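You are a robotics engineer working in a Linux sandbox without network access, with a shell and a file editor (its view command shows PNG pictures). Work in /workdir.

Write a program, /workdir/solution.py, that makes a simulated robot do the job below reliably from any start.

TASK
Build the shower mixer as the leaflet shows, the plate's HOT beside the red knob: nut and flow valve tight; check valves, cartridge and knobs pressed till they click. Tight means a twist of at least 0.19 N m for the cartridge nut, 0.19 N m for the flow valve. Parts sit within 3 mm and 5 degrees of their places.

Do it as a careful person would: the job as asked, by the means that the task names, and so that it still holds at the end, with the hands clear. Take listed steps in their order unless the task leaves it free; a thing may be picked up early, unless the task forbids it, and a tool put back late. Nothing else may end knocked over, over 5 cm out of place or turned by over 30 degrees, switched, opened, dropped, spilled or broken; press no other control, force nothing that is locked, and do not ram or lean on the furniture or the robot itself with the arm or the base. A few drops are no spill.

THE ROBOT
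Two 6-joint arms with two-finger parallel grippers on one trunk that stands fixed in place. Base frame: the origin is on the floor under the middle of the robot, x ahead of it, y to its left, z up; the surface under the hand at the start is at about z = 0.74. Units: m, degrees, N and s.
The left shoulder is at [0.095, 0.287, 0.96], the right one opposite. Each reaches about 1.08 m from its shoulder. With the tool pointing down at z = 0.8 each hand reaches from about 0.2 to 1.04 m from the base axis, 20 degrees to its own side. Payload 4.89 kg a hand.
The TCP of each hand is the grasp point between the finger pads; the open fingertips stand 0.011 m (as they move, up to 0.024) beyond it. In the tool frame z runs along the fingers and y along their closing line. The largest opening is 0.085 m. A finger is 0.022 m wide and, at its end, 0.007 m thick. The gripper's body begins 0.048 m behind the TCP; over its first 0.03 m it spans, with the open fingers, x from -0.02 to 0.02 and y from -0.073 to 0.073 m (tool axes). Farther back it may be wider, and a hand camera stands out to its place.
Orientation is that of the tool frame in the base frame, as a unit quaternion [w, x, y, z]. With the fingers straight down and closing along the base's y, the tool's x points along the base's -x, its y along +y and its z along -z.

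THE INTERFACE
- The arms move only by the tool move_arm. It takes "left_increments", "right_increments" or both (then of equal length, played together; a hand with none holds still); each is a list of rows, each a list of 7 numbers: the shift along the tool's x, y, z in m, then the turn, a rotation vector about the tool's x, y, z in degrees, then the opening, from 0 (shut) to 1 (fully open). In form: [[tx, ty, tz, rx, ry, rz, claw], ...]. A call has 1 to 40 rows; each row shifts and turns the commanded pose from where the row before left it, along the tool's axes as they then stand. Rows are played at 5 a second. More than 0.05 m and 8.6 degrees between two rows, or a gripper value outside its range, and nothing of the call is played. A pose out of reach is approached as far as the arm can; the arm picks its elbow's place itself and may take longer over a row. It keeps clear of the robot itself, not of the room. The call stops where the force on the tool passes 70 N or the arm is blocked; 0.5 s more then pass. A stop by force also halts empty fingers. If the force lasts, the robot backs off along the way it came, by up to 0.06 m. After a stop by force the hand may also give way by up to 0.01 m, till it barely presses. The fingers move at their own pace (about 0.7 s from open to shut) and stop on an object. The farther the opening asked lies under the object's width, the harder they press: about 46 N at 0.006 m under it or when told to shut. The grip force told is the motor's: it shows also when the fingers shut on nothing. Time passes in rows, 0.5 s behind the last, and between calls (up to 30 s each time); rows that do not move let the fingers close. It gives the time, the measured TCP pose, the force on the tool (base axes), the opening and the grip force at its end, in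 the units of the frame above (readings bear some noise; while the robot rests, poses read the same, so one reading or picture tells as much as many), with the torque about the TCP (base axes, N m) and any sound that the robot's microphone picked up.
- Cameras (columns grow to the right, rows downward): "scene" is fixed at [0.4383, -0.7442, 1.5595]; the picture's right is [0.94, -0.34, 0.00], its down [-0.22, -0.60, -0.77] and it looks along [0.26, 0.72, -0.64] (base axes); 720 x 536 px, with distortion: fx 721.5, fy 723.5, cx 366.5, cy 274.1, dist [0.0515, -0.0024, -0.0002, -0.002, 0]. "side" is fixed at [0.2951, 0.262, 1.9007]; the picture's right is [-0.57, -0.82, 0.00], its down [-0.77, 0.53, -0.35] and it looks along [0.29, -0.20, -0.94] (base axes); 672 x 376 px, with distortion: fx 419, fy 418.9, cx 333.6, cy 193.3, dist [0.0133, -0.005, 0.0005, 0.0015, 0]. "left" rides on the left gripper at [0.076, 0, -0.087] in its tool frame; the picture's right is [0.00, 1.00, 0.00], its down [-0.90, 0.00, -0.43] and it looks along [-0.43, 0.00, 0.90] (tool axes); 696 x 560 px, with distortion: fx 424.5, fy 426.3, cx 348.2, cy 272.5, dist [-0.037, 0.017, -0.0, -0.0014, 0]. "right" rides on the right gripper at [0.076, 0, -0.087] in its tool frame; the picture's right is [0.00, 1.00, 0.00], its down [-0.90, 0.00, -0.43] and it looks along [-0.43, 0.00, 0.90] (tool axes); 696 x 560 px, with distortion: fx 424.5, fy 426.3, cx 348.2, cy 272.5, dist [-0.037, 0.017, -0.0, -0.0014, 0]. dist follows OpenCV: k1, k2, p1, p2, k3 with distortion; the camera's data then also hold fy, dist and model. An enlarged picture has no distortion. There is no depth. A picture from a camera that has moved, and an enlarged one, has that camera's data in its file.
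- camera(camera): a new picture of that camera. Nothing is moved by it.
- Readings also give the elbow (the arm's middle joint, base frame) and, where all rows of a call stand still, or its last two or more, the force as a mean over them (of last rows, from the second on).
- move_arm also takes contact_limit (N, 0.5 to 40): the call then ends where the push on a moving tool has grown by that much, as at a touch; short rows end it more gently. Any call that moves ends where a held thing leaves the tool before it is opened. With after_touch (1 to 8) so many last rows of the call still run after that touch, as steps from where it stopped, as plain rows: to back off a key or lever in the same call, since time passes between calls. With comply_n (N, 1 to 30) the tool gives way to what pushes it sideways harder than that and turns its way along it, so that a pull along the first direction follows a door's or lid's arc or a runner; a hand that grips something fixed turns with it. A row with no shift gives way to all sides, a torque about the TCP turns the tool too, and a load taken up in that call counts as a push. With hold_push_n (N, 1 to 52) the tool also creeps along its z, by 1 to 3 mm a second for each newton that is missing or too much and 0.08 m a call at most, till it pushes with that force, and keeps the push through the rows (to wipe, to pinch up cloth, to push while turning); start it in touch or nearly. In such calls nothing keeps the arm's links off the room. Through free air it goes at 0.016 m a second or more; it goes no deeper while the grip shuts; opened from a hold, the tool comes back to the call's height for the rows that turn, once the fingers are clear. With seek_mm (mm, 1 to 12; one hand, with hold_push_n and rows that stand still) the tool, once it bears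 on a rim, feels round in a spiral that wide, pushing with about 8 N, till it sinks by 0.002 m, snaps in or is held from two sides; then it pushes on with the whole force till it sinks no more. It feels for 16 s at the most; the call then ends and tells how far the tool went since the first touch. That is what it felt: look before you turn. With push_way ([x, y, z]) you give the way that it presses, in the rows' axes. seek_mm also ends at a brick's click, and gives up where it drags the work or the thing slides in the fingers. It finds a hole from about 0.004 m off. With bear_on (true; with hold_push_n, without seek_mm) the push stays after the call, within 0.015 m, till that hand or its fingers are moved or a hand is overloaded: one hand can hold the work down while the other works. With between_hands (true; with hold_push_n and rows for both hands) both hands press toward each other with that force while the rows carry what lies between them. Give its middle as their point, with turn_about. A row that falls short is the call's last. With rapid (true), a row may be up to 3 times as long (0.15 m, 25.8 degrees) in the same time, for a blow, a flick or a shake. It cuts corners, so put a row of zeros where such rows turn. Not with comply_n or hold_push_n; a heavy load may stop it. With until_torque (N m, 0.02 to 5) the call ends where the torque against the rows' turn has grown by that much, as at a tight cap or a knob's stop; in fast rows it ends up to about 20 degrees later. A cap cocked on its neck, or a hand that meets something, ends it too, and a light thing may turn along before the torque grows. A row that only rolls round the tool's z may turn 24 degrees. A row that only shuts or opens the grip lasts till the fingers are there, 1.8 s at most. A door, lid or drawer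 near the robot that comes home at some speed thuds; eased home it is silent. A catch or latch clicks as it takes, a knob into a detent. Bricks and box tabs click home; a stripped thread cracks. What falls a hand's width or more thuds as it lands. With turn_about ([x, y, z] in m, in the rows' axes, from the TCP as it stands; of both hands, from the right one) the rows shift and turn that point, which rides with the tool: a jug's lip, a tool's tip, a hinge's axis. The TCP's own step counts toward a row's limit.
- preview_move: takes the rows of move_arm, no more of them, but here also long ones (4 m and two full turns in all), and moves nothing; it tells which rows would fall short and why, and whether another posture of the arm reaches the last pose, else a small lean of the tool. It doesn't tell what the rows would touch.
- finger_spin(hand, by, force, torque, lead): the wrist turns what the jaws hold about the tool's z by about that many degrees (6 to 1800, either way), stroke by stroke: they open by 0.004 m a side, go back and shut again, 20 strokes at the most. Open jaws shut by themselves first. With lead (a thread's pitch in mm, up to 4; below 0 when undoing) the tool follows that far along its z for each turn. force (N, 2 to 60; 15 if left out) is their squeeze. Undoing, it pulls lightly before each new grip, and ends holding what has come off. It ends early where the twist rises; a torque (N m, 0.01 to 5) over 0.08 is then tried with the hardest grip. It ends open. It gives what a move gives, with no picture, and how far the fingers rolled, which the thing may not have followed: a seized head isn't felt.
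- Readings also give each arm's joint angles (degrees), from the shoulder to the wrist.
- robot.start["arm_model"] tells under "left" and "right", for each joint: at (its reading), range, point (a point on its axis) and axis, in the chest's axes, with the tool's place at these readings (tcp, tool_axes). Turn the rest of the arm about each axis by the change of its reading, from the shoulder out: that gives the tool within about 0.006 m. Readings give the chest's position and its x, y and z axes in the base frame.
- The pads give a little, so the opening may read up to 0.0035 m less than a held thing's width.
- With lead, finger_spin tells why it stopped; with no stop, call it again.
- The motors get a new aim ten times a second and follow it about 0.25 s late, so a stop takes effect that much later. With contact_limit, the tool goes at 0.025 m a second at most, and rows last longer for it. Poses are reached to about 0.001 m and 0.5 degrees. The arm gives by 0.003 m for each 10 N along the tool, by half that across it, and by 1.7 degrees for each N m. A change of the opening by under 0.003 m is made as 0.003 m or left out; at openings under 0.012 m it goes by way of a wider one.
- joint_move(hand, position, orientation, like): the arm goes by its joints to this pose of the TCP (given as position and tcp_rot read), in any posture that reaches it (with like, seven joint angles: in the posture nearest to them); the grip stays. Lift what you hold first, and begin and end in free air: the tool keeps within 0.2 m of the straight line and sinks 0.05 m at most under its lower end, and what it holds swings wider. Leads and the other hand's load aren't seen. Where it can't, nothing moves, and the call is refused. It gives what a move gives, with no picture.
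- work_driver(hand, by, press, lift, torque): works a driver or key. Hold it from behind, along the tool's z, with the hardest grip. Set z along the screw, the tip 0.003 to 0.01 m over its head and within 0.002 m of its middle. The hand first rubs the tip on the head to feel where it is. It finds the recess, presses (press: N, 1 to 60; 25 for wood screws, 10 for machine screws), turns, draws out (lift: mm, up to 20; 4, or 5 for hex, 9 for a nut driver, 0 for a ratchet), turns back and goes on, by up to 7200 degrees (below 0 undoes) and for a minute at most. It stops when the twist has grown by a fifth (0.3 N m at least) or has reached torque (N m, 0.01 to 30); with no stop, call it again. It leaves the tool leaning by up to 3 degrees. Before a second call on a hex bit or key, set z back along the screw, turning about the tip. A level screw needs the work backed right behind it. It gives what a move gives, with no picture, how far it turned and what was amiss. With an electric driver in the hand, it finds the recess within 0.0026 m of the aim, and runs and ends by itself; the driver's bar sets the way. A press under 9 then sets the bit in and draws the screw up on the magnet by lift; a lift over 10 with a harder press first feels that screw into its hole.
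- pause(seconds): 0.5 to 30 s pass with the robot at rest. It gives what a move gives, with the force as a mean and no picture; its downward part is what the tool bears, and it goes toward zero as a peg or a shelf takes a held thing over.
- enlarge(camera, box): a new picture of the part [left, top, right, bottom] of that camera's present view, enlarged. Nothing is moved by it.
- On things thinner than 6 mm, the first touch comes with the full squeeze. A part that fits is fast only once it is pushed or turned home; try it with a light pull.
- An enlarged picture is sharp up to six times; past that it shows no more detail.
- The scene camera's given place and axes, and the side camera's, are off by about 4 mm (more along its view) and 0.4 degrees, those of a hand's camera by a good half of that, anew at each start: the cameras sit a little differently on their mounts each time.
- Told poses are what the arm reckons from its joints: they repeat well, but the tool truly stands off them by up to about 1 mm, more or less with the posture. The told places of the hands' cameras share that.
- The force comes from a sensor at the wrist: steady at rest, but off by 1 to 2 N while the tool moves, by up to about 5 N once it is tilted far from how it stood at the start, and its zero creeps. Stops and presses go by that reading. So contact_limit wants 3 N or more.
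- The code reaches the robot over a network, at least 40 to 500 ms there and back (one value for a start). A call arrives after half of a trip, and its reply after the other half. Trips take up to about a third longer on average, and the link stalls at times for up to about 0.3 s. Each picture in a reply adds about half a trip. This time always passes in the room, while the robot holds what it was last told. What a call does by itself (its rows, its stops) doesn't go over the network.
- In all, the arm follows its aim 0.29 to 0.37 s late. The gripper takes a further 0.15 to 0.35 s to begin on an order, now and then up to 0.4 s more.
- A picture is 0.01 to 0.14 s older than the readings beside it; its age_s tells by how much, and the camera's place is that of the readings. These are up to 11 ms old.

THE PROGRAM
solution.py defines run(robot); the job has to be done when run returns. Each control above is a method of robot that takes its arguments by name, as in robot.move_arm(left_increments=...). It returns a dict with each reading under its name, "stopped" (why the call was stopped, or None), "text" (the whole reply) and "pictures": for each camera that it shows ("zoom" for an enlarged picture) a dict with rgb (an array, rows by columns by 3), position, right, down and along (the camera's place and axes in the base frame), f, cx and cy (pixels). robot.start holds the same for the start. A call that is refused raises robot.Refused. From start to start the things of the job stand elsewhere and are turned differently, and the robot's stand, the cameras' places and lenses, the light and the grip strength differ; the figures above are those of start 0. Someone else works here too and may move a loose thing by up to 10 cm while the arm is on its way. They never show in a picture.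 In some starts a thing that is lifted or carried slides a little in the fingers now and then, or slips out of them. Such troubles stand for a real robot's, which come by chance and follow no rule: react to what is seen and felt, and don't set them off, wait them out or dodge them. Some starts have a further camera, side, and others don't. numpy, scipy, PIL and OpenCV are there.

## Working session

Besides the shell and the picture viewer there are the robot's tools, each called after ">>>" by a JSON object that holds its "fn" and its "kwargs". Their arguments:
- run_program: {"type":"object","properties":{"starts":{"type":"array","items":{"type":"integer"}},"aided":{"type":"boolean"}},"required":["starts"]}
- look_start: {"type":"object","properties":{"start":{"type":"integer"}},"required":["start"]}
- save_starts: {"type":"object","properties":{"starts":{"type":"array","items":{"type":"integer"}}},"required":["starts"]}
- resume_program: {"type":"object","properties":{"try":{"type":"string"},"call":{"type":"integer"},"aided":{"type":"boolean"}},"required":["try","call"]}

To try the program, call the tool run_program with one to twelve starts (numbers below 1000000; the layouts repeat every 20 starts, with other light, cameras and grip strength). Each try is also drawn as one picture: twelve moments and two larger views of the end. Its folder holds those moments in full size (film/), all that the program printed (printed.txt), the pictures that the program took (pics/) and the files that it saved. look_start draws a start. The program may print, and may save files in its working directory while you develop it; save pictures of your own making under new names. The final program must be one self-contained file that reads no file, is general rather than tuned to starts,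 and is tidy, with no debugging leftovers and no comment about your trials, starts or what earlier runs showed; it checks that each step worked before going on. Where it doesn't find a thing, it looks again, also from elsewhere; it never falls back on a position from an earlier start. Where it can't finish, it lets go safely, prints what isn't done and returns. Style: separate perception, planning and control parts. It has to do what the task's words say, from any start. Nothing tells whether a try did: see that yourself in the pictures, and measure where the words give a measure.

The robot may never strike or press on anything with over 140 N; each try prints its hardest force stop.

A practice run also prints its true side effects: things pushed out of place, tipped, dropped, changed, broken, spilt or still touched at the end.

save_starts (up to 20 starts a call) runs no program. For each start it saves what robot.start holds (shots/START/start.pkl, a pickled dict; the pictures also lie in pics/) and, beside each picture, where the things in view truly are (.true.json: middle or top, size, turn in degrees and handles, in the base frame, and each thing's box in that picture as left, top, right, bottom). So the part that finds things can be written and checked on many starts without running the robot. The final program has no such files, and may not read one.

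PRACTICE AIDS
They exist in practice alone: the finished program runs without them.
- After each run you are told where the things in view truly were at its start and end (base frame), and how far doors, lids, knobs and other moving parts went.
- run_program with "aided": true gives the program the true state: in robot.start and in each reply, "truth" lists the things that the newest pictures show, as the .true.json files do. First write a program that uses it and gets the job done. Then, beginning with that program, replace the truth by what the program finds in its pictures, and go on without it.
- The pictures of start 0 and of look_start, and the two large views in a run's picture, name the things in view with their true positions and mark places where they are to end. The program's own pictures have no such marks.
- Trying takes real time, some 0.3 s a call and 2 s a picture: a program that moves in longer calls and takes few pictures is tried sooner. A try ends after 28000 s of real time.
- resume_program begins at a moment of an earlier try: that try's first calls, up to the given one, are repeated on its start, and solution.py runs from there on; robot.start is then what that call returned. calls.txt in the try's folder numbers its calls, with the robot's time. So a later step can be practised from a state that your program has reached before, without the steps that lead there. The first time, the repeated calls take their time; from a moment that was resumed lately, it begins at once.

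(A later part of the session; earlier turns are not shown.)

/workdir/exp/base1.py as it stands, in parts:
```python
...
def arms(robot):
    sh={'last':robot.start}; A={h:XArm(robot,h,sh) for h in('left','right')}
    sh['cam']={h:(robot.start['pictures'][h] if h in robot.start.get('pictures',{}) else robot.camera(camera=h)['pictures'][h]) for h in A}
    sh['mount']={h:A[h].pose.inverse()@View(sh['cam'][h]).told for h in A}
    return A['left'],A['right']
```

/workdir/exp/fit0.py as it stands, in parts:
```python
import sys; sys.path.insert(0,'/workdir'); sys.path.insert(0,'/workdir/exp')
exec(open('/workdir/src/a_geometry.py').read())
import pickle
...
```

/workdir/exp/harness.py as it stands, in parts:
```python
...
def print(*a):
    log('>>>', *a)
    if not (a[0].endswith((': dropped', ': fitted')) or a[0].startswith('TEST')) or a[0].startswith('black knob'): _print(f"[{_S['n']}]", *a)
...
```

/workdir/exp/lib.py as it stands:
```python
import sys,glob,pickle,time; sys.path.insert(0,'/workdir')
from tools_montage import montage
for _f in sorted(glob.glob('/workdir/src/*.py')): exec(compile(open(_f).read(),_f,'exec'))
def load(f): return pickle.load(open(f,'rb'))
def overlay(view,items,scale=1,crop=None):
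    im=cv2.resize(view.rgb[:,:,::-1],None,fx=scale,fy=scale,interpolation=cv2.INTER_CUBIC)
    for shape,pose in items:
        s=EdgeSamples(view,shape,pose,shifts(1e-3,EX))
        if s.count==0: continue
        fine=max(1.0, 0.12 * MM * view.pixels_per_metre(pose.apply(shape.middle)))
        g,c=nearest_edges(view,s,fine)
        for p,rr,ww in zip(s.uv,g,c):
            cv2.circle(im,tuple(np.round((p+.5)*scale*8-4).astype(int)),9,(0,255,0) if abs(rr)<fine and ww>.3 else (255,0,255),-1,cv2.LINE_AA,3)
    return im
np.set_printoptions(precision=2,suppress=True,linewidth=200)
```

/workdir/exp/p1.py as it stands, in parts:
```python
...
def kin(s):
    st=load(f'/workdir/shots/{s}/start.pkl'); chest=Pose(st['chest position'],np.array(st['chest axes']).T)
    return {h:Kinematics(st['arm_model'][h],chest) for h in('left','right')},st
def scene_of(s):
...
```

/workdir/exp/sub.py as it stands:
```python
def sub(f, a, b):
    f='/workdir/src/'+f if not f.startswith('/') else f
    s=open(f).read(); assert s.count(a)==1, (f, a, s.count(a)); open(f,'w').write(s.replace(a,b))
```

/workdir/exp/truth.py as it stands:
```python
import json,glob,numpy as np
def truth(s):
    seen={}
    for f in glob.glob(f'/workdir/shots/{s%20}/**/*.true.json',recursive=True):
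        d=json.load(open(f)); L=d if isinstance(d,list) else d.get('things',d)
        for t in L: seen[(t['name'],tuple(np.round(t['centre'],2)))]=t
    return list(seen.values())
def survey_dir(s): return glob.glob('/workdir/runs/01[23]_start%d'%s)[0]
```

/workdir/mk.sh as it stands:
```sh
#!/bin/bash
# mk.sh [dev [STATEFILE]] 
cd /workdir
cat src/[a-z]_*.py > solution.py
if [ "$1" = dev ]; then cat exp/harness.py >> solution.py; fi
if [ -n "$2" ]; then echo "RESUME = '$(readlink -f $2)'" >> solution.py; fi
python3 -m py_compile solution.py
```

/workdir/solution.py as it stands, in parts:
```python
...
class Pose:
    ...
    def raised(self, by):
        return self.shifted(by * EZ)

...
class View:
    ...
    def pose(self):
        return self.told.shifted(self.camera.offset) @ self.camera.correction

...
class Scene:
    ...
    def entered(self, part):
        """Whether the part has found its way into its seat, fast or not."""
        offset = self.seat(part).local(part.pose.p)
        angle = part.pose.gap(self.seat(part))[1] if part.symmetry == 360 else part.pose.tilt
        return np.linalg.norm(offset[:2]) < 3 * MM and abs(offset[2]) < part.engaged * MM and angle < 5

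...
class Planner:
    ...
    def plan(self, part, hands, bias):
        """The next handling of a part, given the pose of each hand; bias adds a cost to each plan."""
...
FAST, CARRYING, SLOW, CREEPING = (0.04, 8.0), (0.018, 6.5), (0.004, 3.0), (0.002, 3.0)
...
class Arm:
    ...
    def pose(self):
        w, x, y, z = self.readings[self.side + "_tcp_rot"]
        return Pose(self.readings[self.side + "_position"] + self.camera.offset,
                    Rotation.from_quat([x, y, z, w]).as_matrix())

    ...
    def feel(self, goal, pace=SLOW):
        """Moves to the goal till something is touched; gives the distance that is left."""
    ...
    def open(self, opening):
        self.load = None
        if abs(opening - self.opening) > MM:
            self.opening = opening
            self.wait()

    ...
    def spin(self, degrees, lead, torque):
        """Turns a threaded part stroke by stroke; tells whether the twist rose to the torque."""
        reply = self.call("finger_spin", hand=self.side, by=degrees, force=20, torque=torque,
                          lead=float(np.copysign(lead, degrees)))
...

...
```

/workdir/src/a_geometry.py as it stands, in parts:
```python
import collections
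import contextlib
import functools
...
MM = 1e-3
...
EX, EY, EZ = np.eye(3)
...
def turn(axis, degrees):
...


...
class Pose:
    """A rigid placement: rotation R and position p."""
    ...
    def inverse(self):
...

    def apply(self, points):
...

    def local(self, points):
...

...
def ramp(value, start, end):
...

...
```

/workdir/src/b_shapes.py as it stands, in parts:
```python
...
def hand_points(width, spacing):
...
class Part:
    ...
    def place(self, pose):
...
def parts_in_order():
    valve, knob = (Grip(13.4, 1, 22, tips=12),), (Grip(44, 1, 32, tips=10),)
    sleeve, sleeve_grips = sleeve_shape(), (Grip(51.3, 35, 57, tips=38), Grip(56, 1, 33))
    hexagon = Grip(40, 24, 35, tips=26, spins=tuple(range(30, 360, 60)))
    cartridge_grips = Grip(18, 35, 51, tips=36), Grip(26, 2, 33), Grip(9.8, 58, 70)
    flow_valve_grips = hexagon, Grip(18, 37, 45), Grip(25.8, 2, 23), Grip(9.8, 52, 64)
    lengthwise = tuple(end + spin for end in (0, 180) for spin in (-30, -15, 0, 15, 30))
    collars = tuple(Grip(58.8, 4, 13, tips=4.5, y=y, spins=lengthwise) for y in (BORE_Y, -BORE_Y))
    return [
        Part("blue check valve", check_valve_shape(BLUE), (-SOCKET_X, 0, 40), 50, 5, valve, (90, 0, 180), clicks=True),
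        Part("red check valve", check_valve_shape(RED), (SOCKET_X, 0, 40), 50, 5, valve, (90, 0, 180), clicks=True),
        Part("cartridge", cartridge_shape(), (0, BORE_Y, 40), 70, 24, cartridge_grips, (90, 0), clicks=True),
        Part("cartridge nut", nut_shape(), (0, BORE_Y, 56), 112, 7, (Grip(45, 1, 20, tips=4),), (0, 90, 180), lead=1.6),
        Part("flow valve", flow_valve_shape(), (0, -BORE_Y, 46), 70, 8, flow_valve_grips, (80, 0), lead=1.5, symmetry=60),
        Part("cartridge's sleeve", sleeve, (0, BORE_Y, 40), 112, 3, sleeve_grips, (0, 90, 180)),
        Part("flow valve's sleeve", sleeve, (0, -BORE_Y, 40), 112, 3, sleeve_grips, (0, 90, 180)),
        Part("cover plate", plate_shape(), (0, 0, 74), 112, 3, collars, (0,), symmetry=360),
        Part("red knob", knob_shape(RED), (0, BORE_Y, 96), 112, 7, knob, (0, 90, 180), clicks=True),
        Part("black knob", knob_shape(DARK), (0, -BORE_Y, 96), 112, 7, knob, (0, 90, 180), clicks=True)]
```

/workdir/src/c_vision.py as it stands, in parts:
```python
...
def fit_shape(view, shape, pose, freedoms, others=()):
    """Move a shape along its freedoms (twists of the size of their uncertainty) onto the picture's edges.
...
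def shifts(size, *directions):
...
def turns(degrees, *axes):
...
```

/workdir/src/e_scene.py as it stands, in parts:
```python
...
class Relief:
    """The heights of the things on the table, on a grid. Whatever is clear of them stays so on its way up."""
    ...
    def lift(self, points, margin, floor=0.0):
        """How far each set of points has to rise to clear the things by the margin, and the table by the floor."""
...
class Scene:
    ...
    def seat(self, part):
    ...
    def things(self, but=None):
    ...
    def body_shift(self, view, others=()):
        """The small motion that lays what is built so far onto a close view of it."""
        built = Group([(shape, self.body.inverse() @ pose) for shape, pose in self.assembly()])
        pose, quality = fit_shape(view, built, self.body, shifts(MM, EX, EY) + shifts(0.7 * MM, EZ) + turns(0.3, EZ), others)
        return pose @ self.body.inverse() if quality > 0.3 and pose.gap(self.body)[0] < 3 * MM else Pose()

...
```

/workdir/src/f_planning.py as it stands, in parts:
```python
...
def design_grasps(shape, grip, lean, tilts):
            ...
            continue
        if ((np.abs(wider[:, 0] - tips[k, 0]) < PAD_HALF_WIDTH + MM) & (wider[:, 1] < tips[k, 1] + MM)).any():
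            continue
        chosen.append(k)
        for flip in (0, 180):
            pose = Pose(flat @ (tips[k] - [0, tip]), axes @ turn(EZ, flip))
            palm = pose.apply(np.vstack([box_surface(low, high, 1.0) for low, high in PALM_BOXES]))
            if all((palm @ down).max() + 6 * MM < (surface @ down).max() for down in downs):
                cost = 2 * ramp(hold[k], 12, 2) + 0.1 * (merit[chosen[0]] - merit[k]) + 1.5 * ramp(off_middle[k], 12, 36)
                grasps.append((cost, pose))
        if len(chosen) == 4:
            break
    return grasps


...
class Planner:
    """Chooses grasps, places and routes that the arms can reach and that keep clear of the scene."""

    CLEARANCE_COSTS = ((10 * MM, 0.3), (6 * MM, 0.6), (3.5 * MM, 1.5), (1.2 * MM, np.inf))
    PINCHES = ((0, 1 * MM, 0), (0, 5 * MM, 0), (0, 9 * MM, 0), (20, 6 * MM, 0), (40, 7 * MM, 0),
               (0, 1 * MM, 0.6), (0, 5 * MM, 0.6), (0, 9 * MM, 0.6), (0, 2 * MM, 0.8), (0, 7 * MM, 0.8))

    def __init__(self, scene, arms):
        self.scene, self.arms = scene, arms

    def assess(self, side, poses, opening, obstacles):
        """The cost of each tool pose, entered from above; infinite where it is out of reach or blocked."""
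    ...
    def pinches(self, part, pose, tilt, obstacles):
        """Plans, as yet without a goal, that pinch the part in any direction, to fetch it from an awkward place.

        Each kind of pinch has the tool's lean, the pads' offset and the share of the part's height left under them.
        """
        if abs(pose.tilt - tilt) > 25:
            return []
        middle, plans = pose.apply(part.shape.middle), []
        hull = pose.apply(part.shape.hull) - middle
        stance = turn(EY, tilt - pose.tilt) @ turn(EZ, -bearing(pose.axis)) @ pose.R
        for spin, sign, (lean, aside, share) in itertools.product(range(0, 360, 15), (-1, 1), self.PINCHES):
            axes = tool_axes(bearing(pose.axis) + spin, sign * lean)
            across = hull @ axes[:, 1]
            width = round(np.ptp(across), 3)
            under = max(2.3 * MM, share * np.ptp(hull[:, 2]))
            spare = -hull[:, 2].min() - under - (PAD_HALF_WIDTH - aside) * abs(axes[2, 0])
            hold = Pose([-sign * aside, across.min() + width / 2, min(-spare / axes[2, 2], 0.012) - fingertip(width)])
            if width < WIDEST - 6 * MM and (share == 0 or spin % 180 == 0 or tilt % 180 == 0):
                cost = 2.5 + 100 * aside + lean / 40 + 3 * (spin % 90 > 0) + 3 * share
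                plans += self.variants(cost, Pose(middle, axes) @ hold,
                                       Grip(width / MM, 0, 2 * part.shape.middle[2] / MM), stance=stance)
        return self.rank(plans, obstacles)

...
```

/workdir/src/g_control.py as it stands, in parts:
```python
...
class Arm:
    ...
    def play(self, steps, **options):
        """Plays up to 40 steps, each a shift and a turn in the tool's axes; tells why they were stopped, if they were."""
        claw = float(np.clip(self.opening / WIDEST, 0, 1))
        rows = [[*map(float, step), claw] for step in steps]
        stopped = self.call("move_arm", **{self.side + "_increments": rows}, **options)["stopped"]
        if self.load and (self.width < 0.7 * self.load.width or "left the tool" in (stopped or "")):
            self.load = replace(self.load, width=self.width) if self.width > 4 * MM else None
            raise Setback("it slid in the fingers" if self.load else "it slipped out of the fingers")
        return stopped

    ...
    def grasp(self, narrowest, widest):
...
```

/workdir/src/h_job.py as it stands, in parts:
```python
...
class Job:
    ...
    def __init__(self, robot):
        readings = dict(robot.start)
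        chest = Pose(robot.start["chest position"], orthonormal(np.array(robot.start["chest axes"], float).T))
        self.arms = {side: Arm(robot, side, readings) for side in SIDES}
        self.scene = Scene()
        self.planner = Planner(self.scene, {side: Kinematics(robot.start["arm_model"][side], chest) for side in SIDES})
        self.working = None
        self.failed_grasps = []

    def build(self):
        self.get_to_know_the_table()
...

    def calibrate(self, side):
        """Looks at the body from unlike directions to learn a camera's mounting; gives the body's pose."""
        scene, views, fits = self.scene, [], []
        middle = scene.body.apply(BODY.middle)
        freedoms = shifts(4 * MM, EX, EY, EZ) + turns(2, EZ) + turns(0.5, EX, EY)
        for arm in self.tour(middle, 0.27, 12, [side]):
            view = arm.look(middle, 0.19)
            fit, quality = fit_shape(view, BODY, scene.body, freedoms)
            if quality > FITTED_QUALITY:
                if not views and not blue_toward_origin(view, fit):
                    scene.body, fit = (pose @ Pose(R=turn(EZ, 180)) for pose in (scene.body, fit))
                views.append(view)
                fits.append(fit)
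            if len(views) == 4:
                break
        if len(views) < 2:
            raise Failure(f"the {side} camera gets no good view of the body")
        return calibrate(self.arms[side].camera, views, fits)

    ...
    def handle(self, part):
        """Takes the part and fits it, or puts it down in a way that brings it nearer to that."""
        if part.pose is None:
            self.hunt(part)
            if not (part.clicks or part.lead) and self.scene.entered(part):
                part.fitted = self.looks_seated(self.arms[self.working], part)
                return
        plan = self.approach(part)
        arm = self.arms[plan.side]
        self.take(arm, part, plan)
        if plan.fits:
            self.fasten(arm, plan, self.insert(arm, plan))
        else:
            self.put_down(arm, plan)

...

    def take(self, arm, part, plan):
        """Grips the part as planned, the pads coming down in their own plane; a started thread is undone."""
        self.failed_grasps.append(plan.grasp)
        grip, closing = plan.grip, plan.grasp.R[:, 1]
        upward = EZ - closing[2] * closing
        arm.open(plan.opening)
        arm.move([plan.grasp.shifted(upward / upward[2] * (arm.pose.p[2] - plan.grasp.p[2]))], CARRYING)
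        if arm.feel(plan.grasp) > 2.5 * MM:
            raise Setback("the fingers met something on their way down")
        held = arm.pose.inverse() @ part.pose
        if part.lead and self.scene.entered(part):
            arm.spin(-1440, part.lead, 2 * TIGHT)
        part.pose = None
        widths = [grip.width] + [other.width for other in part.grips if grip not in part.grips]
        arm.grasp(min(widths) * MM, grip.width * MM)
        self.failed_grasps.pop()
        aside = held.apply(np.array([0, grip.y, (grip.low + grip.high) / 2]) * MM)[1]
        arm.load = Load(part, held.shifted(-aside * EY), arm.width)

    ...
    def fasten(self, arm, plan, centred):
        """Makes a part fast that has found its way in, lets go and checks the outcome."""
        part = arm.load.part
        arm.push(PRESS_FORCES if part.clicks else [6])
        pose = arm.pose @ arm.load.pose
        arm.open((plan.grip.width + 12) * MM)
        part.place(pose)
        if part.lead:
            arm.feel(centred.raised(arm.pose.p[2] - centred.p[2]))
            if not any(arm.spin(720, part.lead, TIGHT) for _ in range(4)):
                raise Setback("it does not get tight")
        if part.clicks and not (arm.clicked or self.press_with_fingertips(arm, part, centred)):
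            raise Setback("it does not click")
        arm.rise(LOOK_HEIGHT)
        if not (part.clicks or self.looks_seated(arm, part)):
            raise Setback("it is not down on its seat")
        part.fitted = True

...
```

```bash
cd /workdir/exp && python3 - <<'E'
from sub import sub
sub('f_planning.py','''(share == 0 or spin % 180 == 0 or tilt % 180 == 0):
                cost = 2.5 + 100 * aside + lean / 40 + 3 * (spin % 90 > 0) + 3 * share
''','''(share == 0 or spin % 90 == 0 or tilt % 180 == 0):
                cost = 2.5 + 100 * aside + lean / 40 + 3 * (spin % 90 > 0) + share * (3 if spin % 180 else 6)
''')
sub('f_planning.py','(3.5 * MM, 1.5), (1.2 * MM, np.inf))','(3.5 * MM, 1.5), (1.2 * MM, 10), (0.4 * MM, np.inf))')
E
python3 p9.py 9
```

```text
s32 blue [-9.6 17.2 47.6] ax-11 cost 17.7 w23 tips z 51.6 lean 0
 blue [20.2 25.1 52.6] ax10 cost 16.2 w23 tips z 53.9 lean 0
 blue [-27.7  19.8  46.8] ax-6 cost 17.7 w23 tips z 50.8 lean 0
 blue [21.4 24.8 51.9] ax-105 cost 16.1 w23 tips z 53.2 lean 0
 blue [ 15.8 -25.3  52.6] ax-25 cost 15.1 w23 tips z 48.2 lean 0
 blue [-23.8 -29.6  50.4] ax65 cost 16.0 w23 tips z 54.4 lean 0
 blue [-24.9 -22.5  50.7] ax-34 cost 18.4 w13 tips z 54.7 lean 0
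 blue [ 5.7 17.5 51.2] ax-142 cost 16.1 w23 tips z 52.6 lean 0
 blue [ 4.  17.7 53. ] ax-136 cost 17.6 w23 tips z 54.3 lean 0
s29 red  [  1.8 -12.8  47.7] ax104 None
 red  [ 26.7 -22.5  46.8] ax-17 cost 17.7 w23 tips z 50.8 lean 0
 red  [-12.9  18.6  46.8] ax171 cost 17.7 w23 tips z 50.8 lean 0
 red  [24.2 23.1 52. ] ax102 cost 17.6 w13 tips z 53.4 lean 0
 red  [-21.7  24.4  51.8] ax128 cost 18.9 w25 tips z 47.4 lean 0
 red  [-13.7 -22.9  51.2] ax-145 cost 15.3 w23 tips z 52.6 lean 0
 red  [27.  21.1 46.8] ax164 cost 19.9 w13 tips z 50.8 lean 0
 red  [ 17.9 -14.   56.8] ax62 cost 11.3 w13 tips z 52.3 lean 40
 red  [-23.8  18.1  53.6] ax-9 cost 16.3 w23 tips z 51.5 lean 20
```

```bash
cd /workdir/exp && cat > p10.py <<'E'
from p1 import *
s=9; sc=scene_of(s); K,st=kin(s); pl=Planner(sc,K)
sc.parts[0].fitted=True; q=sc.parts[1]
b=Pose([.7155,.0451,.74],turn(EZ,8)); q.place(sc.body@b.inverse()@Pose([.7234,.022,.7877],turn(EZ,112)@turn(EY,90)))
rel=Relief(sc.things(but=q))
for lean in (0,10,20,30):
  for aside in (0,2,4,6,8,10,12):
    r=[]
    for share in (0.5,0.6,0.7,0.8):
        pl.PINCHES=((lean,aside*MM,share),); r.append(len(pl.pinches(q,q.pose,90,rel)))
    if any(r): print(lean,aside,r)
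E
python3 p10.py
```

```text
(no output)
```

```bash
cd /workdir/exp && cat >> p10.py <<'E'
pl.rank=lambda plans,o: plans
for aside in (1,5,9,12):
  pl.PINCHES=((0,aside*MM,0.8),)
  for p in pl.pinches(q,q.pose,90,rel):
    if p.side=='left' and p.opening<.022:
        P=p.grasp.apply(hand_points(round(p.opening,3),4*MM)); L=rel.lift(P[:,None],0.4*MM); k=L.argmax()
        print(aside,'%.0f'%p.grasp.yaw,(L[k]*1e3).round(1),(sc.body.local(P[k])*1e3).round(1))
E
python3 p10.py
```

```text
1 -248 11.3 [-13.7  -6.4  52.1]
1 -248 11.3 [-10.6  -3.5  52.1]
1 -68 11.3 [-18.2  -5.5  52.1]
1 -68 11.3 [-14.1  -6.5  52.1]
5 -248 18.3 [ -3.8 -30.7  52.1]
5 -248 11.3 [-11.6   0.3  52.1]
5 -68 11.3 [-18.3  -5.1  52.1]
5 -68 18.3 [ -7.8 -31.7  52.1]
9 -248 18.3 [ -3.7 -31.   52.1]
9 -248 11.3 [-12.5   4.2  52.1]
9 -68 11.3 [-18.4  -4.8  52.1]
9 -68 18.3 [-10.5 -36.5  52.1]
12 -248 18.3 [ -3.  -33.9  52.1]
12 -248 11.3 [-13.3   7.1  52.1]
12 -68 11.3 [-18.2  -5.5  52.1]
12 -68 18.3 [ -9.8 -39.4  52.1]
```

```bash
cd /workdir/exp && python3 - <<'E'
from sub import sub
sub('h_job.py','''        arm = self.arms[plan.side]
        self.take(arm, part, plan)
        if plan.fits:
''','''        arm, on_thread = self.arms[plan.side], part.lead and self.scene.entered(part)
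        self.take(arm, part, plan, unscrewing=on_thread and self.tightenings % 2 == 1)
        if on_thread and arm.feel(arm.pose.raised(8 * MM), CREEPING) > 2 * MM:
            self.fasten(arm, plan, plan.grasp)
        elif plan.fits:
''')
sub('h_job.py','''    def take(self, arm, part, plan):
        """Grips the part as planned, the pads coming down in their own plane; a started thread is undone."""
''','''    def take(self, arm, part, plan, unscrewing):
        """Grips the part as planned, the pads coming down in their own plane."""
''')
sub('h_job.py','''        if part.lead and self.scene.entered(part):
            arm.spin(-1440''','''        if unscrewing:
            arm.spin(-1440''')
sub('h_job.py','''        self.working = None
        self.failed_grasps = []
''','''        self.working = None
        self.failed_grasps, self.tightenings = [], 0
''')
sub('h_job.py','''        self.failed_grasps = []
        for arm in self.arms.values():
''','''        self.failed_grasps, self.tightenings = [], 0
        for arm in self.arms.values():
''')
sub('h_job.py','''        if part.lead:
            arm.feel(centred''','''        if part.lead:
            self.tightenings += 1
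            arm.feel(centred''')
E
cd .. && ./mk.sh && awk 'length>120 {print FILENAME": "FNR": "length}' src/*.py; python3 -m pyflakes solution.py 2>&1 | head; python3 - <<'E'
import ast,re,collections
s=open('/workdir/solution.py').read(); t=ast.parse(s)
names=collections.Counter(re.findall(r'[A-Za-z_][A-Za-z_0-9]*',s))
for n in ast.walk(t):
    if isinstance(n,(ast.FunctionDef,ast.ClassDef)) and names[n.name]==1: print('unused',n.name)
    if isinstance(n,ast.Name) and isinstance(n.ctx,ast.Store) and names[n.id]==1: print('unused var',n.id)
    if isinstance(n,ast.Attribute) and isinstance(n.ctx,ast.Store) and len(re.findall(r'\.'+n.attr+r'\b',s))==1: print('unused attr',n.attr)
for f in ast.walk(t):
    if isinstance(f,ast.FunctionDef):
        st={n.id for n in ast.walk(f) if isinstance(n,ast.Name) and isinstance(n.ctx,ast.Store)}|{a.arg for a in f.args.args}
        ld={n.id for n in ast.walk(f) if isinstance(n,ast.Name) and isinstance(n.ctx,ast.Load)}
        if st-ld-{'_','self'}: print(f.name,st-ld-{'_','self'})
E
```

```text
src/b_shapes.py: 342: 122
src/e_scene.py: 224: 125
src/f_planning.py: 97: 121
src/g_control.py: 58: 122
python3.13: No module named pyflakes
unused run
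unused __matmul__
```

```bash
cd /workdir/exp && python3 - <<'E'
from sub import sub
import re
f='/workdir/src/h_job.py'; s=open(f).read()
s=s.replace('self.failed_grasps, self.tightenings = [], 0','self.failed_grasps, self.tightened = [], False').replace('self.tightenings % 2 == 1','self.tightened').replace('self.tightenings += 1','self.tightened = True')
open(f,'w').write(s)
sub('b_shapes.py','''70, 8, flow_valve_grips, (80, 0), lead=1.5, symmetry=60),''','''70, 8, flow_valve_grips, (80, 0),
             lead=1.5, symmetry=60),''')
sub('e_scene.py','''        pose, quality = fit_shape(view, built, self.body, shifts(MM, EX, EY) + shifts(0.7 * MM, EZ) + turns(0.3, EZ), others)
''','''        freedoms = shifts(MM, EX, EY) + shifts(0.7 * MM, EZ) + turns(0.3, EZ)
        pose, quality = fit_shape(view, built, self.body, freedoms, others)
''')
sub('f_planning.py','''                cost = 2 * ramp(hold[k], 12, 2) + 0.1 * (merit[chosen[0]] - merit[k]) + 1.5 * ramp(off_middle[k], 12, 36)
                grasps.append((cost, pose))
''','''                cost = 2 * ramp(hold[k], 12, 2) + 1.5 * ramp(off_middle[k], 12, 36)
                grasps.append((cost + 0.1 * (merit[chosen[0]] - merit[k]), pose))
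''')
sub('g_control.py','''"""Plays up to 40 steps, each a shift and a turn in the tool's axes; tells why they were stopped, if they were."""''','''"""Plays up to 40 steps, each a shift and a turn in the tool's axes; tells why they stopped, if they did."""''')
sub('c_vision.py','\n\n\n\ndef calibrate','\n\n\ndef calibrate')
sub('a_geometry.py','import collections\n','''"""Builds the shower mixer: check valves, cartridge, nut, flow valve, sleeves, cover plate and knobs.

Perception fits known shapes to the hand cameras' pictures. Planning chooses grasps, places and routes, and stands
lying parts up. Control inserts each part by feel, and checks it by its click, its twist or a look at its seat.
"""
import collections
''')
import glob
for k,f in enumerate(sorted(glob.glob('/workdir/src/*.py'))):
    s=open(f).read().strip('\n')+'\n'; open(f,'w').write(('\n\n' if k else '')+s)
E
cd .. && ./mk.sh && grep -n -B3 "^# =====" solution.py | grep -v "^--" | head -30; (cd exp; ./par.sh p2.py 2>&1 | cut -c1-200 | tail -22); ./mk.sh dev
```

```text
15-from scipy.spatial import ConvexHull
16-from scipy.spatial.transform import Rotation
17-
18:# ======================================================================================
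19-# Geometry
20:# ======================================================================================
133-    return u @ vt
134-
135-
136:# ======================================================================================
137-# Shapes of the things (sizes in mm; z along a part's axis, from its foot)
138:# ======================================================================================
368-LEAFLET_STAND = Shape(0, PALE, boxes=[((0, -210, 0), (200, 210, 2))], lines=[((0, -210, 0), (0, 210, 0))], grain=4.0)
369-
370-
371:# ======================================================================================
372-# The hand (tool frame)
373:# ======================================================================================
412-    return Pose(target - distance * tool_axes(yaw, pitch)[:, 2] - axes @ CAMERA_AT, axes)
413-
414-
415:# ======================================================================================
416-# The parts, in the leaflet's order
417:# ======================================================================================
482-        Part("black knob", knob_shape(DARK), (0, -BORE_Y, 96), 112, 7, knob, (0, 90, 180), clicks=True)]
483-
484-
485:# ======================================================================================
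486-# Perception: pictures and the fitting of shapes to their edges
487:# ======================================================================================
0 | valv lU8.6 lF2.4 | valv rL10.9 lU8.5 lF2.4 | cart lU7.2 lF0.3 | nut lF0.3 | valv lU7.1 lF0.3 | slee lF0.3 | slee lF0.0 | plat rF0.4 | knob lF0.0 | knob lF0.2 t=19
1 | valv rU10.2 rF2.4 | valv rU8.9 rF2.4 | cart rL10.7 rU7.2 rF0.4 | nut rF0.4 | valv rL10.0 rU7.6 rF0.3 | slee rF0.4 | slee rF0.0 | plat rF1.1 | knob lU7.2 rF0.1 | knob rF0.0 t=21
2 | valv lU8.3 lF2.4 | valv lL10.0 rU8.7 lF2.5 | cart rU9.0 lF0.3 | nut lF0.2 | valv rL10.9 rU6.8 rF0.4 | slee lF0.3 | slee rF0.1 | plat rF1.3 | knob lF0.0 | knob rF0.1 t=21
3 | valv lU8.3 lF2.4 | valv rL10.0 lU8.7 lF2.4 | cart lU9.9 lF0.3 | nut rF0.1 | valv rU8.6 rF0.3 | slee lF0.3 | slee lF0.0 | plat rF1.2 | knob lF0.0 | knob rF0.0 t=20
4 | valv rU8.3 rF2.5 | valv rU8.3 rF2.6 | cart lU7.3 lF0.4 | nut lF0.3 | valv rF0.4 | slee lF1.4 | slee lF0.4 | plat rF0.4 | knob lF0.6 | knob rF0.1 t=16
5 | valv rU8.4 rF2.4 | valv lL10.1 lU8.7 lF2.4 | cart rL11.1 rU7.2 lF0.3 | nut lF0.3 | valv lU7.9 lF0.3 | slee lF0.3 | slee lF0.0 | plat rF1.1 | knob lF0.0 | knob rF0.0 t=21
6 | valv rL10.0 rU8.5 lF2.4 | valv lL10.4 lU8.4 lF2.4 | cart lU7.2 lF0.3 | nut lF0.1 | valv lL12.2 lU6.8 lF0.3 | slee lF0.3 | slee lF0.0 | plat rU7.5 lF1.2 | knob lF0.0 | knob lF0.2 t=20
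7 | valv lU8.6 lF2.4 | valv rU8.3 lF2.5 | cart rL12.0 rU7.2 lF0.3 | nut lF0.3 | valv lU7.4 lF0.4 | slee lF0.3 | slee lF0.7 | plat rU8.4 lF1.1 | knob lF0.0 | knob rF0.7 t=20
8 | valv rL10.0 lU8.4 rF2.4 | valv rL10.2 rU8.8 rF2.4 | cart lU7.2 lF0.3 | nut rF0.0 | valv rU8.3 rF0.3 | slee lF0.3 | slee NOPLAN | plat rF0.3 | knob lF0.1 | knob rF0.0 t=18
9 | valv lU8.3 lF2.4 | valv rU8.4 lF2.4 | cart lL10.3 rU7.2 lF0.3 | nut lF0.3 | valv rU7.1 rF0.3 | slee lF0.3 | slee rF0.0 | plat rF0.4 | knob lF0.0 | knob rF0.0 t=20
10 | valv rU8.7 lF2.4 | valv lU8.5 lF2.4 | cart lU7.3 lF0.3 | nut lF0.2 | valv rL10.3 rU6.8 rF0.3 | slee lF0.3 | slee lF0.0 | plat rF2.1 | knob lF0.0 | knob rF0.0 t=19
11 | valv rU9.1 lF2.4 | valv rU8.3 lF2.4 | cart lL11.9 lU7.2 lF0.3 | nut lF0.2 | valv rU8.6 rF0.3 | slee lF0.3 | slee lF0.0 | plat rF1.1 | knob lF0.0 | knob rF0.0 t=18
12 | valv lU9.1 lF2.4 | valv lU8.4 lF2.6 | cart lU7.2 lF0.3 | nut lF0.3 | valv rU7.6 lF0.5 | slee lF0.3 | slee lF0.3 | plat rF0.9 | knob lF0.3 | knob rF0.7 t=19
13 | valv rU8.9 rF2.4 | valv lU8.3 rF2.5 | cart lU9.1 rF0.5 | nut lF0.4 | valv rU6.9 rF0.3 | slee rF0.5 | slee lU6.0 rF0.0 | plat rF0.4 | knob lF0.7 | knob rF0.0 t=27
14 | valv rL10.5 lU8.5 lF2.4 | valv lL10.0 rU8.9 lF2.6 | cart rL11.4 lU7.2 lF0.4 | nut lF0.4 | valv lF0.5 | slee lF0.4 | slee lF0.2 | plat rF0.7 | knob lF0.3 | knob rF0.4 t=20
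15 | valv rU9.3 rF2.4 | valv lL10.0 lU8.4 lF2.4 | cart rU7.2 rF0.3 | nut rF0.1 | valv rU6.8 lF0.3 | slee lF0.3 | slee lF0.0 | plat rF0.3 | knob lF0.0 | knob rF0.0 t=20
16 | valv lL10.1 lU8.3 lF2.4 | valv lL10.0 lU8.4 lF2.4 | cart lU7.5 lF0.3 | nut lF0.4 | valv lF1.0 | slee lF0.3 | slee lF0.0 | plat rU8.8 lF0.3 | knob lF0.0 | knob lF0.1 t=18
17 | valv rL10.1 rU8.6 rF2.4 | valv lU8.6 rF2.4 | cart rU7.2 rF0.3 | nut rF0.5 | valv rL10.0 rU9.7 rF0.3 | slee rF0.3 | slee lU6.0 rF0.0 | plat rF1.3 | knob lU7.8 rF0.1 | knob rF0.0 t=23
18 | valv rU9.0 lF2.4 | valv rU8.4 rF2.4 | cart rL10.0 rU7.2 lF0.3 | nut rF0.3 | valv rU6.8 rF0.3 | slee lF0.3 | slee rF0.0 | plat rF0.4 | knob lF0.0 | knob rF0.0 t=20
19 | valv rL10.0 rU8.4 lF2.4 | valv lL10.1 lU9.2 lF2.4 | cart lU7.4 lF0.3 | nut lF0.0 | valv rF0.4 | slee lF0.3 | slee lF0.0 | plat rF0.9 | knob lF0.0 | knob rF0.2 t=18
```

>>> {"fn": "run_program", "kwargs": {"starts": [40,41,42,43,44,45,46,47,48,49]}}

```text
start 40: the program ran to its end; ended at 990 s after 351 calls; force stops 0; side effects: none; picture: runs/024_start40/film.png
truly, at the start (base frame, m): trim sleeve middle [0.782, 0.252, 0.769], turned -114.0 degrees; trim sleeve middle [0.657, 0.442, 0.769], turned -180.0 degrees; cover plate middle [0.829, -0.212, 0.747], turned -132.0 degrees; red check valve middle [0.591, 0.142, 0.747], turned -107.0 degrees; blue check valve middle [0.651, -0.146, 0.747], turned -56.0 degrees; thermostat cartridge middle [0.496, 0.061, 0.753], turned 178.0 degrees; cartridge nut middle [0.408, 0.338, 0.751], turned 2.0 degrees; flow valve middle [0.642, -0.044, 0.759], turned -140.0 degrees; temperature knob middle [0.762, 0.339, 0.757], turned 78.0 degrees; flow knob middle [0.767, -0.024, 0.757], turned 172.0 degrees
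truly, at the end (base frame, m): trim sleeve middle [0.702, 0.075, 0.809], turned -150.0 degrees; trim sleeve middle [0.689, 0.17, 0.809], turned -179.0 degrees; cover plate middle [0.696, 0.123, 0.821], turned -83.0 degrees; red check valve middle [0.712, 0.125, 0.792], turned -168.0 degrees; blue check valve middle [0.678, 0.12, 0.792], turned 82.0 degrees; thermostat cartridge middle [0.689, 0.17, 0.816], turned 37.0 degrees; cartridge nut middle [0.689, 0.17, 0.807], turned -52.0 degrees; flow valve middle [0.702, 0.075, 0.819], turned -80.0 degrees; temperature knob middle [0.69, 0.17, 0.853], turned 96.0 degrees; flow knob middle [0.702, 0.075, 0.853], turned 167.0 degrees
[348] black knob: fitted

start 41: the program ran to its end; ended at 1135 s after 405 calls; force stops 0; side effects: none; picture: runs/024_start41/film.png
truly, at the start (base frame, m): trim sleeve middle [0.69, -0.075, 0.769], turned -68.0 degrees; trim sleeve middle [0.548, -0.004, 0.769], turned 117.0 degrees; cover plate middle [0.961, -0.541, 0.747], turned 7.0 degrees; red check valve middle [0.796, 0.094, 0.747], turned 108.0 degrees; blue check valve middle [0.655, -0.219, 0.747], turned 120.0 degrees; thermostat cartridge middle [0.924, -0.244, 0.753], turned -72.0 degrees; cartridge nut middle [0.734, 0.096, 0.751], turned -135.0 degrees; flow valve middle [0.824, -0.366, 0.759], turned 97.0 degrees; temperature knob middle [0.903, -0.026, 0.757], turned 139.0 degrees; flow knob middle [0.622, -0.305, 0.757], turned -118.0 degrees
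truly, at the end (base frame, m): trim sleeve middle [0.817, -0.111, 0.809], turned -68.0 degrees; trim sleeve middle [0.802, -0.207, 0.809], turned 88.0 degrees; cover plate middle [0.81, -0.159, 0.821], turned -99.0 degrees; red check valve middle [0.826, -0.162, 0.792], turned 158.0 degrees; blue check valve middle [0.793, -0.157, 0.792], turned 145.0 degrees; thermostat cartridge middle [0.817, -0.112, 0.816], turned 164.0 degrees; cartridge nut middle [0.817, -0.112, 0.807], turned -86.0 degrees; flow valve middle [0.802, -0.207, 0.819], turned 143.0 degrees; temperature knob middle [0.817, -0.112, 0.853], turned 136.0 degrees; flow knob middle [0.802, -0.207, 0.853], turned -116.0 degrees
[402] black knob: fitted

start 42: the program ran to its end; ended at 1193 s after 381 calls; force stops 0; side effects: none; picture: runs/024_start42/film.png
truly, at the start (base frame, m): trim sleeve middle [0.568, 0.17, 0.769], turned 94.0 degrees; trim sleeve middle [0.574, 0.325, 0.769], turned 153.0 degrees; cover plate middle [0.951, -0.243, 0.747], turned 23.0 degrees; red check valve middle [0.642, 0.062, 0.747], turned 127.0 degrees; blue check valve middle [0.72, -0.231, 0.747], turned -37.0 degrees; thermostat cartridge middle [0.868, -0.034, 0.753], turned -105.0 degrees; cartridge nut middle [0.651, 0.256, 0.751], turned -90.0 degrees; flow valve middle [0.783, -0.101, 0.758], turned 58.0 degrees; temperature knob middle [0.779, 0.261, 0.757], turned 153.0 degrees; flow knob middle [0.644, -0.061, 0.757], turned -62.0 degrees; leaflet middle [1.005, 0.167, 0.873], turned -87.0 degrees
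truly, at the end (base frame, m): trim sleeve middle [0.753, 0.079, 0.809], turned 70.0 degrees; trim sleeve middle [0.768, -0.016, 0.809], turned 117.0 degrees; cover plate middle [0.761, 0.032, 0.821], turned -81.0 degrees; red check valve middle [0.777, 0.034, 0.792], turned -179.0 degrees; blue check valve middle [0.744, 0.029, 0.792], turned 24.0 degrees; thermostat cartridge middle [0.753, 0.079, 0.816], turned -49.0 degrees; cartridge nut middle [0.753, 0.079, 0.807], turned -128.0 degrees; flow valve middle [0.769, -0.016, 0.819], turned 106.0 degrees; temperature knob middle [0.753, 0.079, 0.853], turned 132.0 degrees; flow knob middle [0.769, -0.016, 0.853], turned -86.0 degrees
[378] black knob: fitted

start 43: the program ran to its end; ended at 1075 s after 375 calls; force stops 0; side effects: none; picture: runs/024_start43/film.png
truly, at the start (base frame, m): trim sleeve middle [0.554, 0.168, 0.769], turned 95.0 degrees; trim sleeve middle [0.751, 0.247, 0.769], turned -142.0 degrees; cover plate middle [0.802, -0.368, 0.747], turned 59.0 degrees; red check valve middle [0.486, 0.042, 0.747], turned -134.0 degrees; blue check valve middle [0.5, -0.116, 0.747], turned -74.0 degrees; thermostat cartridge middle [0.776, 0.006, 0.753], turned 98.0 degrees; cartridge nut middle [0.539, 0.245, 0.751], turned 175.0 degrees; flow valve middle [0.717, -0.149, 0.759], turned -13.0 degrees; temperature knob middle [0.637, 0.225, 0.757], turned -3.0 degrees; flow knob middle [0.646, -0.259, 0.757], turned 121.0 degrees
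truly, at the end (base frame, m): trim sleeve middle [0.645, 0.019, 0.809], turned 83.0 degrees; trim sleeve middle [0.648, -0.077, 0.809], turned -162.0 degrees; cover plate middle [0.647, -0.029, 0.821], turned -88.0 degrees; red check valve middle [0.663, -0.028, 0.792], turned -121.0 degrees; blue check valve middle [0.629, -0.029, 0.792], turned 33.0 degrees; thermostat cartridge middle [0.645, 0.019, 0.816], turned -78.0 degrees; cartridge nut middle [0.644, 0.019, 0.807], turned 125.0 degrees; flow valve middle [0.647, -0.077, 0.819], turned -26.0 degrees; temperature knob middle [0.645, 0.019, 0.853], turned -16.0 degrees; flow knob middle [0.647, -0.077, 0.853], turned 130.0 degrees
[320] red knob: the fingers closed to 0 mm instead of 44 mm
[372] black knob: fitted

start 44: the program ran to its end; ended at 1090 s after 329 calls; force stops 0; side effects: none; picture: runs/024_start44/film.png
truly, at the start (base frame, m): trim sleeve middle [0.956, 0.345, 0.769], turned 150.0 degrees; trim sleeve middle [0.649, 0.213, 0.769], turned 178.0 degrees; cover plate middle [0.897, -0.375, 0.747], turned -160.0 degrees; red check valve middle [0.631, 0.059, 0.747], turned 53.0 degrees; blue check valve middle [0.574, -0.149, 0.747], turned 16.0 degrees; thermostat cartridge middle [0.628, -0.081, 0.753], turned 109.0 degrees; cartridge nut middle [0.643, 0.312, 0.751], turned -43.0 degrees; flow valve middle [0.839, -0.177, 0.773], turned -94.0 degrees; temperature knob middle [0.923, 0.258, 0.757], turned 2.0 degrees; flow knob middle [0.718, -0.246, 0.757], turned -147.0 degrees
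truly, at the end (base frame, m): trim sleeve middle [0.779, 0.046, 0.809], turned 153.0 degrees; trim sleeve middle [0.777, -0.051, 0.809], turned 166.0 degrees; cover plate middle [0.778, -0.003, 0.821], turned -92.0 degrees; red check valve middle [0.795, -0.003, 0.792], turned -41.0 degrees; blue check valve middle [0.761, -0.002, 0.792], turned 40.0 degrees; thermostat cartridge middle [0.779, 0.045, 0.816], turned -121.0 degrees; cartridge nut middle [0.779, 0.045, 0.807], turned -63.0 degrees; flow valve middle [0.777, -0.05, 0.819], turned -89.0 degrees; temperature knob middle [0.779, 0.045, 0.853], turned -7.0 degrees; flow knob middle [0.777, -0.05, 0.853], turned -153.0 degrees
[326] black knob: fitted

start 45: the program ran to its end; ended at 1182 s after 403 calls; force stops 0; side effects: none; picture: runs/024_start45/film.png
truly, at the start (base frame, m): trim sleeve middle [0.648, 0.47, 0.769], turned -112.0 degrees; trim sleeve middle [0.434, 0.162, 0.769], turned 66.0 degrees; cover plate middle [0.771, -0.292, 0.747], turned 106.0 degrees; red check valve middle [0.532, 0.182, 0.747], turned -57.0 degrees; blue check valve middle [0.573, -0.164, 0.747], turned 166.0 degrees; thermostat cartridge middle [0.744, 0.033, 0.753], turned 81.0 degrees; cartridge nut middle [0.536, 0.309, 0.751], turned -178.0 degrees; flow valve middle [0.716, -0.138, 0.759], turned -173.0 degrees; temperature knob middle [0.657, 0.253, 0.757], turned -180.0 degrees; flow knob middle [0.548, -0.252, 0.757], turned -98.0 degrees
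truly, at the end (base frame, m): trim sleeve middle [0.632, -0.038, 0.809], turned -170.0 degrees; trim sleeve middle [0.631, 0.058, 0.809], turned 70.0 degrees; cover plate middle [0.632, 0.01, 0.821], turned -89.0 degrees; red check valve middle [0.648, 0.01, 0.792], turned -125.0 degrees; blue check valve middle [0.614, 0.01, 0.792], turned -178.0 degrees; thermostat cartridge middle [0.63, 0.058, 0.816], turned -139.0 degrees; cartridge nut middle [0.63, 0.058, 0.807], turned 136.0 degrees; flow valve middle [0.632, -0.038, 0.819], turned 93.0 degrees; temperature knob middle [0.63, 0.058, 0.853], turned 156.0 degrees; flow knob middle [0.632, -0.038, 0.853], turned -86.0 degrees
[324] cover plate: it slid in the fingers
[400] black knob: fitted

start 46: the program ran to its end; ended at 1258 s after 407 calls; force stops 0; side effects: none; picture: runs/024_start46/film.png
truly, at the start (base frame, m): trim sleeve middle [0.621, 0.431, 0.769], turned 10.0 degrees; trim sleeve middle [0.49, 0.598, 0.769], turned -108.0 degrees; cover plate middle [0.897, -0.095, 0.747], turned -109.0 degrees; red check valve middle [0.61, 0.283, 0.747], turned -91.0 degrees; blue check valve middle [0.667, 0.01, 0.747], turned -109.0 degrees; thermostat cartridge middle [0.574, 0.065, 0.753], turned -21.0 degrees; cartridge nut middle [0.51, 0.428, 0.751], turned -57.0 degrees; flow valve middle [0.736, 0.065, 0.759], turned 86.0 degrees; temperature knob middle [0.705, 0.401, 0.757], turned 53.0 degrees; flow knob middle [0.716, -0.104, 0.757], turned -102.0 degrees
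truly, at the end (base frame, m): trim sleeve middle [0.758, 0.15, 0.809], turned -20.0 degrees; trim sleeve middle [0.742, 0.245, 0.809], turned -119.0 degrees; cover plate middle [0.75, 0.197, 0.821], turned -80.0 degrees; red check valve middle [0.766, 0.2, 0.792], turned -112.0 degrees; blue check valve middle [0.733, 0.194, 0.792], turned 112.0 degrees; thermostat cartridge middle [0.741, 0.244, 0.816], turned -165.0 degrees; cartridge nut middle [0.741, 0.244, 0.807], turned -118.0 degrees; flow valve middle [0.758, 0.15, 0.819], turned 102.0 degrees; temperature knob middle [0.741, 0.244, 0.853], turned 60.0 degrees; flow knob middle [0.758, 0.15, 0.853], turned -86.0 degrees
[404] black knob: fitted

start 47: the program ran to its end; ended at 1233 s after 387 calls; force stops 0; side effects: none; picture: runs/024_start47/film.png
truly, at the start (base frame, m): trim sleeve middle [0.909, 0.189, 0.769], turned 162.0 degrees; trim sleeve middle [0.655, 0.432, 0.769], turned -28.0 degrees; cover plate middle [0.975, -0.229, 0.747], turned 97.0 degrees; red check valve middle [0.663, 0.216, 0.747], turned 48.0 degrees; blue check valve middle [0.637, 0.07, 0.747], turned -33.0 degrees; thermostat cartridge middle [0.89, 0.039, 0.753], turned -125.0 degrees; cartridge nut middle [0.543, 0.19, 0.751], turned 135.0 degrees; flow valve middle [0.839, -0.077, 0.759], turned -121.0 degrees; temperature knob middle [0.825, 0.365, 0.757], turned 152.0 degrees; flow knob middle [0.827, -0.22, 0.757], turned -79.0 degrees
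truly, at the end (base frame, m): trim sleeve middle [0.796, 0.137, 0.809], turned -178.0 degrees; trim sleeve middle [0.799, 0.041, 0.809], turned -26.0 degrees; cover plate middle [0.798, 0.089, 0.821], turned -88.0 degrees; red check valve middle [0.814, 0.09, 0.792], turned 60.0 degrees; blue check valve middle [0.78, 0.089, 0.792], turned -96.0 degrees; thermostat cartridge middle [0.796, 0.137, 0.816], turned 33.0 degrees; cartridge nut middle [0.795, 0.137, 0.807], turned -121.0 degrees; flow valve middle [0.799, 0.041, 0.819], turned -86.0 degrees; temperature knob middle [0.796, 0.137, 0.853], turned 168.0 degrees; flow knob middle [0.799, 0.041, 0.853], turned -57.0 degrees
[384] black knob: fitted

start 48: the program ran to its end; ended at 1411 s after 439 calls; force stops 0; side effects: none; picture: runs/024_start48/film.png
truly, at the start (base frame, m): trim sleeve middle [0.843, 0.308, 0.769], turned 32.0 degrees; trim sleeve middle [0.525, 0.254, 0.769], turned -167.0 degrees; cover plate middle [0.63, -0.451, 0.747], turned -82.0 degrees; red check valve middle [0.59, -0.049, 0.747], turned -112.0 degrees; blue check valve middle [0.54, -0.027, 0.747], turned 178.0 degrees; thermostat cartridge middle [0.483, 0.171, 0.753], turned -23.0 degrees; cartridge nut middle [0.575, 0.111, 0.751], turned 122.0 degrees; flow valve middle [0.674, -0.158, 0.759], turned 52.0 degrees; temperature knob middle [0.834, 0.151, 0.757], turned -39.0 degrees; flow knob middle [0.537, -0.17, 0.757], turned -129.0 degrees
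truly, at the end (base frame, m): trim sleeve middle [0.696, 0.022, 0.809], turned 41.0 degrees; trim sleeve middle [0.69, -0.074, 0.809], turned 153.0 degrees; cover plate middle [0.693, -0.026, 0.821], turned -93.0 degrees; red check valve middle [0.71, -0.027, 0.792], turned -50.0 degrees; blue check valve middle [0.676, -0.025, 0.792], turned -156.0 degrees; thermostat cartridge middle [0.696, 0.022, 0.816], turned -175.0 degrees; cartridge nut middle [0.696, 0.022, 0.807], turned 92.0 degrees; flow valve middle [0.69, -0.074, 0.819], turned 90.0 degrees; temperature knob middle [0.696, 0.022, 0.853], turned -19.0 degrees; flow knob middle [0.69, -0.074, 0.853], turned -105.0 degrees
[321] cover plate: it slid in the fingers
[340] cover plate: the fingers closed to 0 mm instead of 59 mm
[359] cover plate: it slid in the fingers
[436] black knob: fitted

start 49: the program ran to its end; ended at 1303 s after 437 calls; force stops 0; side effects: none; picture: runs/024_start49/film.png
truly, at the start (base frame, m): trim sleeve middle [0.535, 0.332, 0.769], turned -66.0 degrees; trim sleeve middle [0.531, 0.145, 0.769], turned -86.0 degrees; cover plate middle [0.767, -0.344, 0.747], turned -173.0 degrees; red check valve middle [0.619, 0.033, 0.747], turned -115.0 degrees; blue check valve middle [0.633, -0.04, 0.747], turned 163.0 degrees; thermostat cartridge middle [0.74, 0.19, 0.753], turned -102.0 degrees; cartridge nut middle [0.594, 0.252, 0.751], turned -30.0 degrees; flow valve middle [0.804, -0.104, 0.759], turned -104.0 degrees; temperature knob middle [0.81, 0.261, 0.757], turned -176.0 degrees; flow knob middle [0.814, -0.213, 0.757], turned -84.0 degrees
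truly, at the end (base frame, m): trim sleeve middle [0.709, 0.092, 0.809], turned -103.0 degrees; trim sleeve middle [0.723, -0.003, 0.809], turned -99.0 degrees; cover plate middle [0.716, 0.045, 0.821], turned -81.0 degrees; red check valve middle [0.733, 0.047, 0.792], turned -144.0 degrees; blue check valve middle [0.699, 0.042, 0.792], turned 164.0 degrees; thermostat cartridge middle [0.709, 0.092, 0.816], turned 83.0 degrees; cartridge nut middle [0.709, 0.092, 0.807], turned 89.0 degrees; flow valve middle [0.723, -0.003, 0.819], turned -76.0 degrees; temperature knob middle [0.709, 0.092, 0.853], turned -179.0 degrees; flow knob middle [0.723, -0.003, 0.853], turned -61.0 degrees
[143] red check valve: it slipped out of the fingers
[242] cartridge nut: it slid in the fingers
[434] black knob: fitted
```

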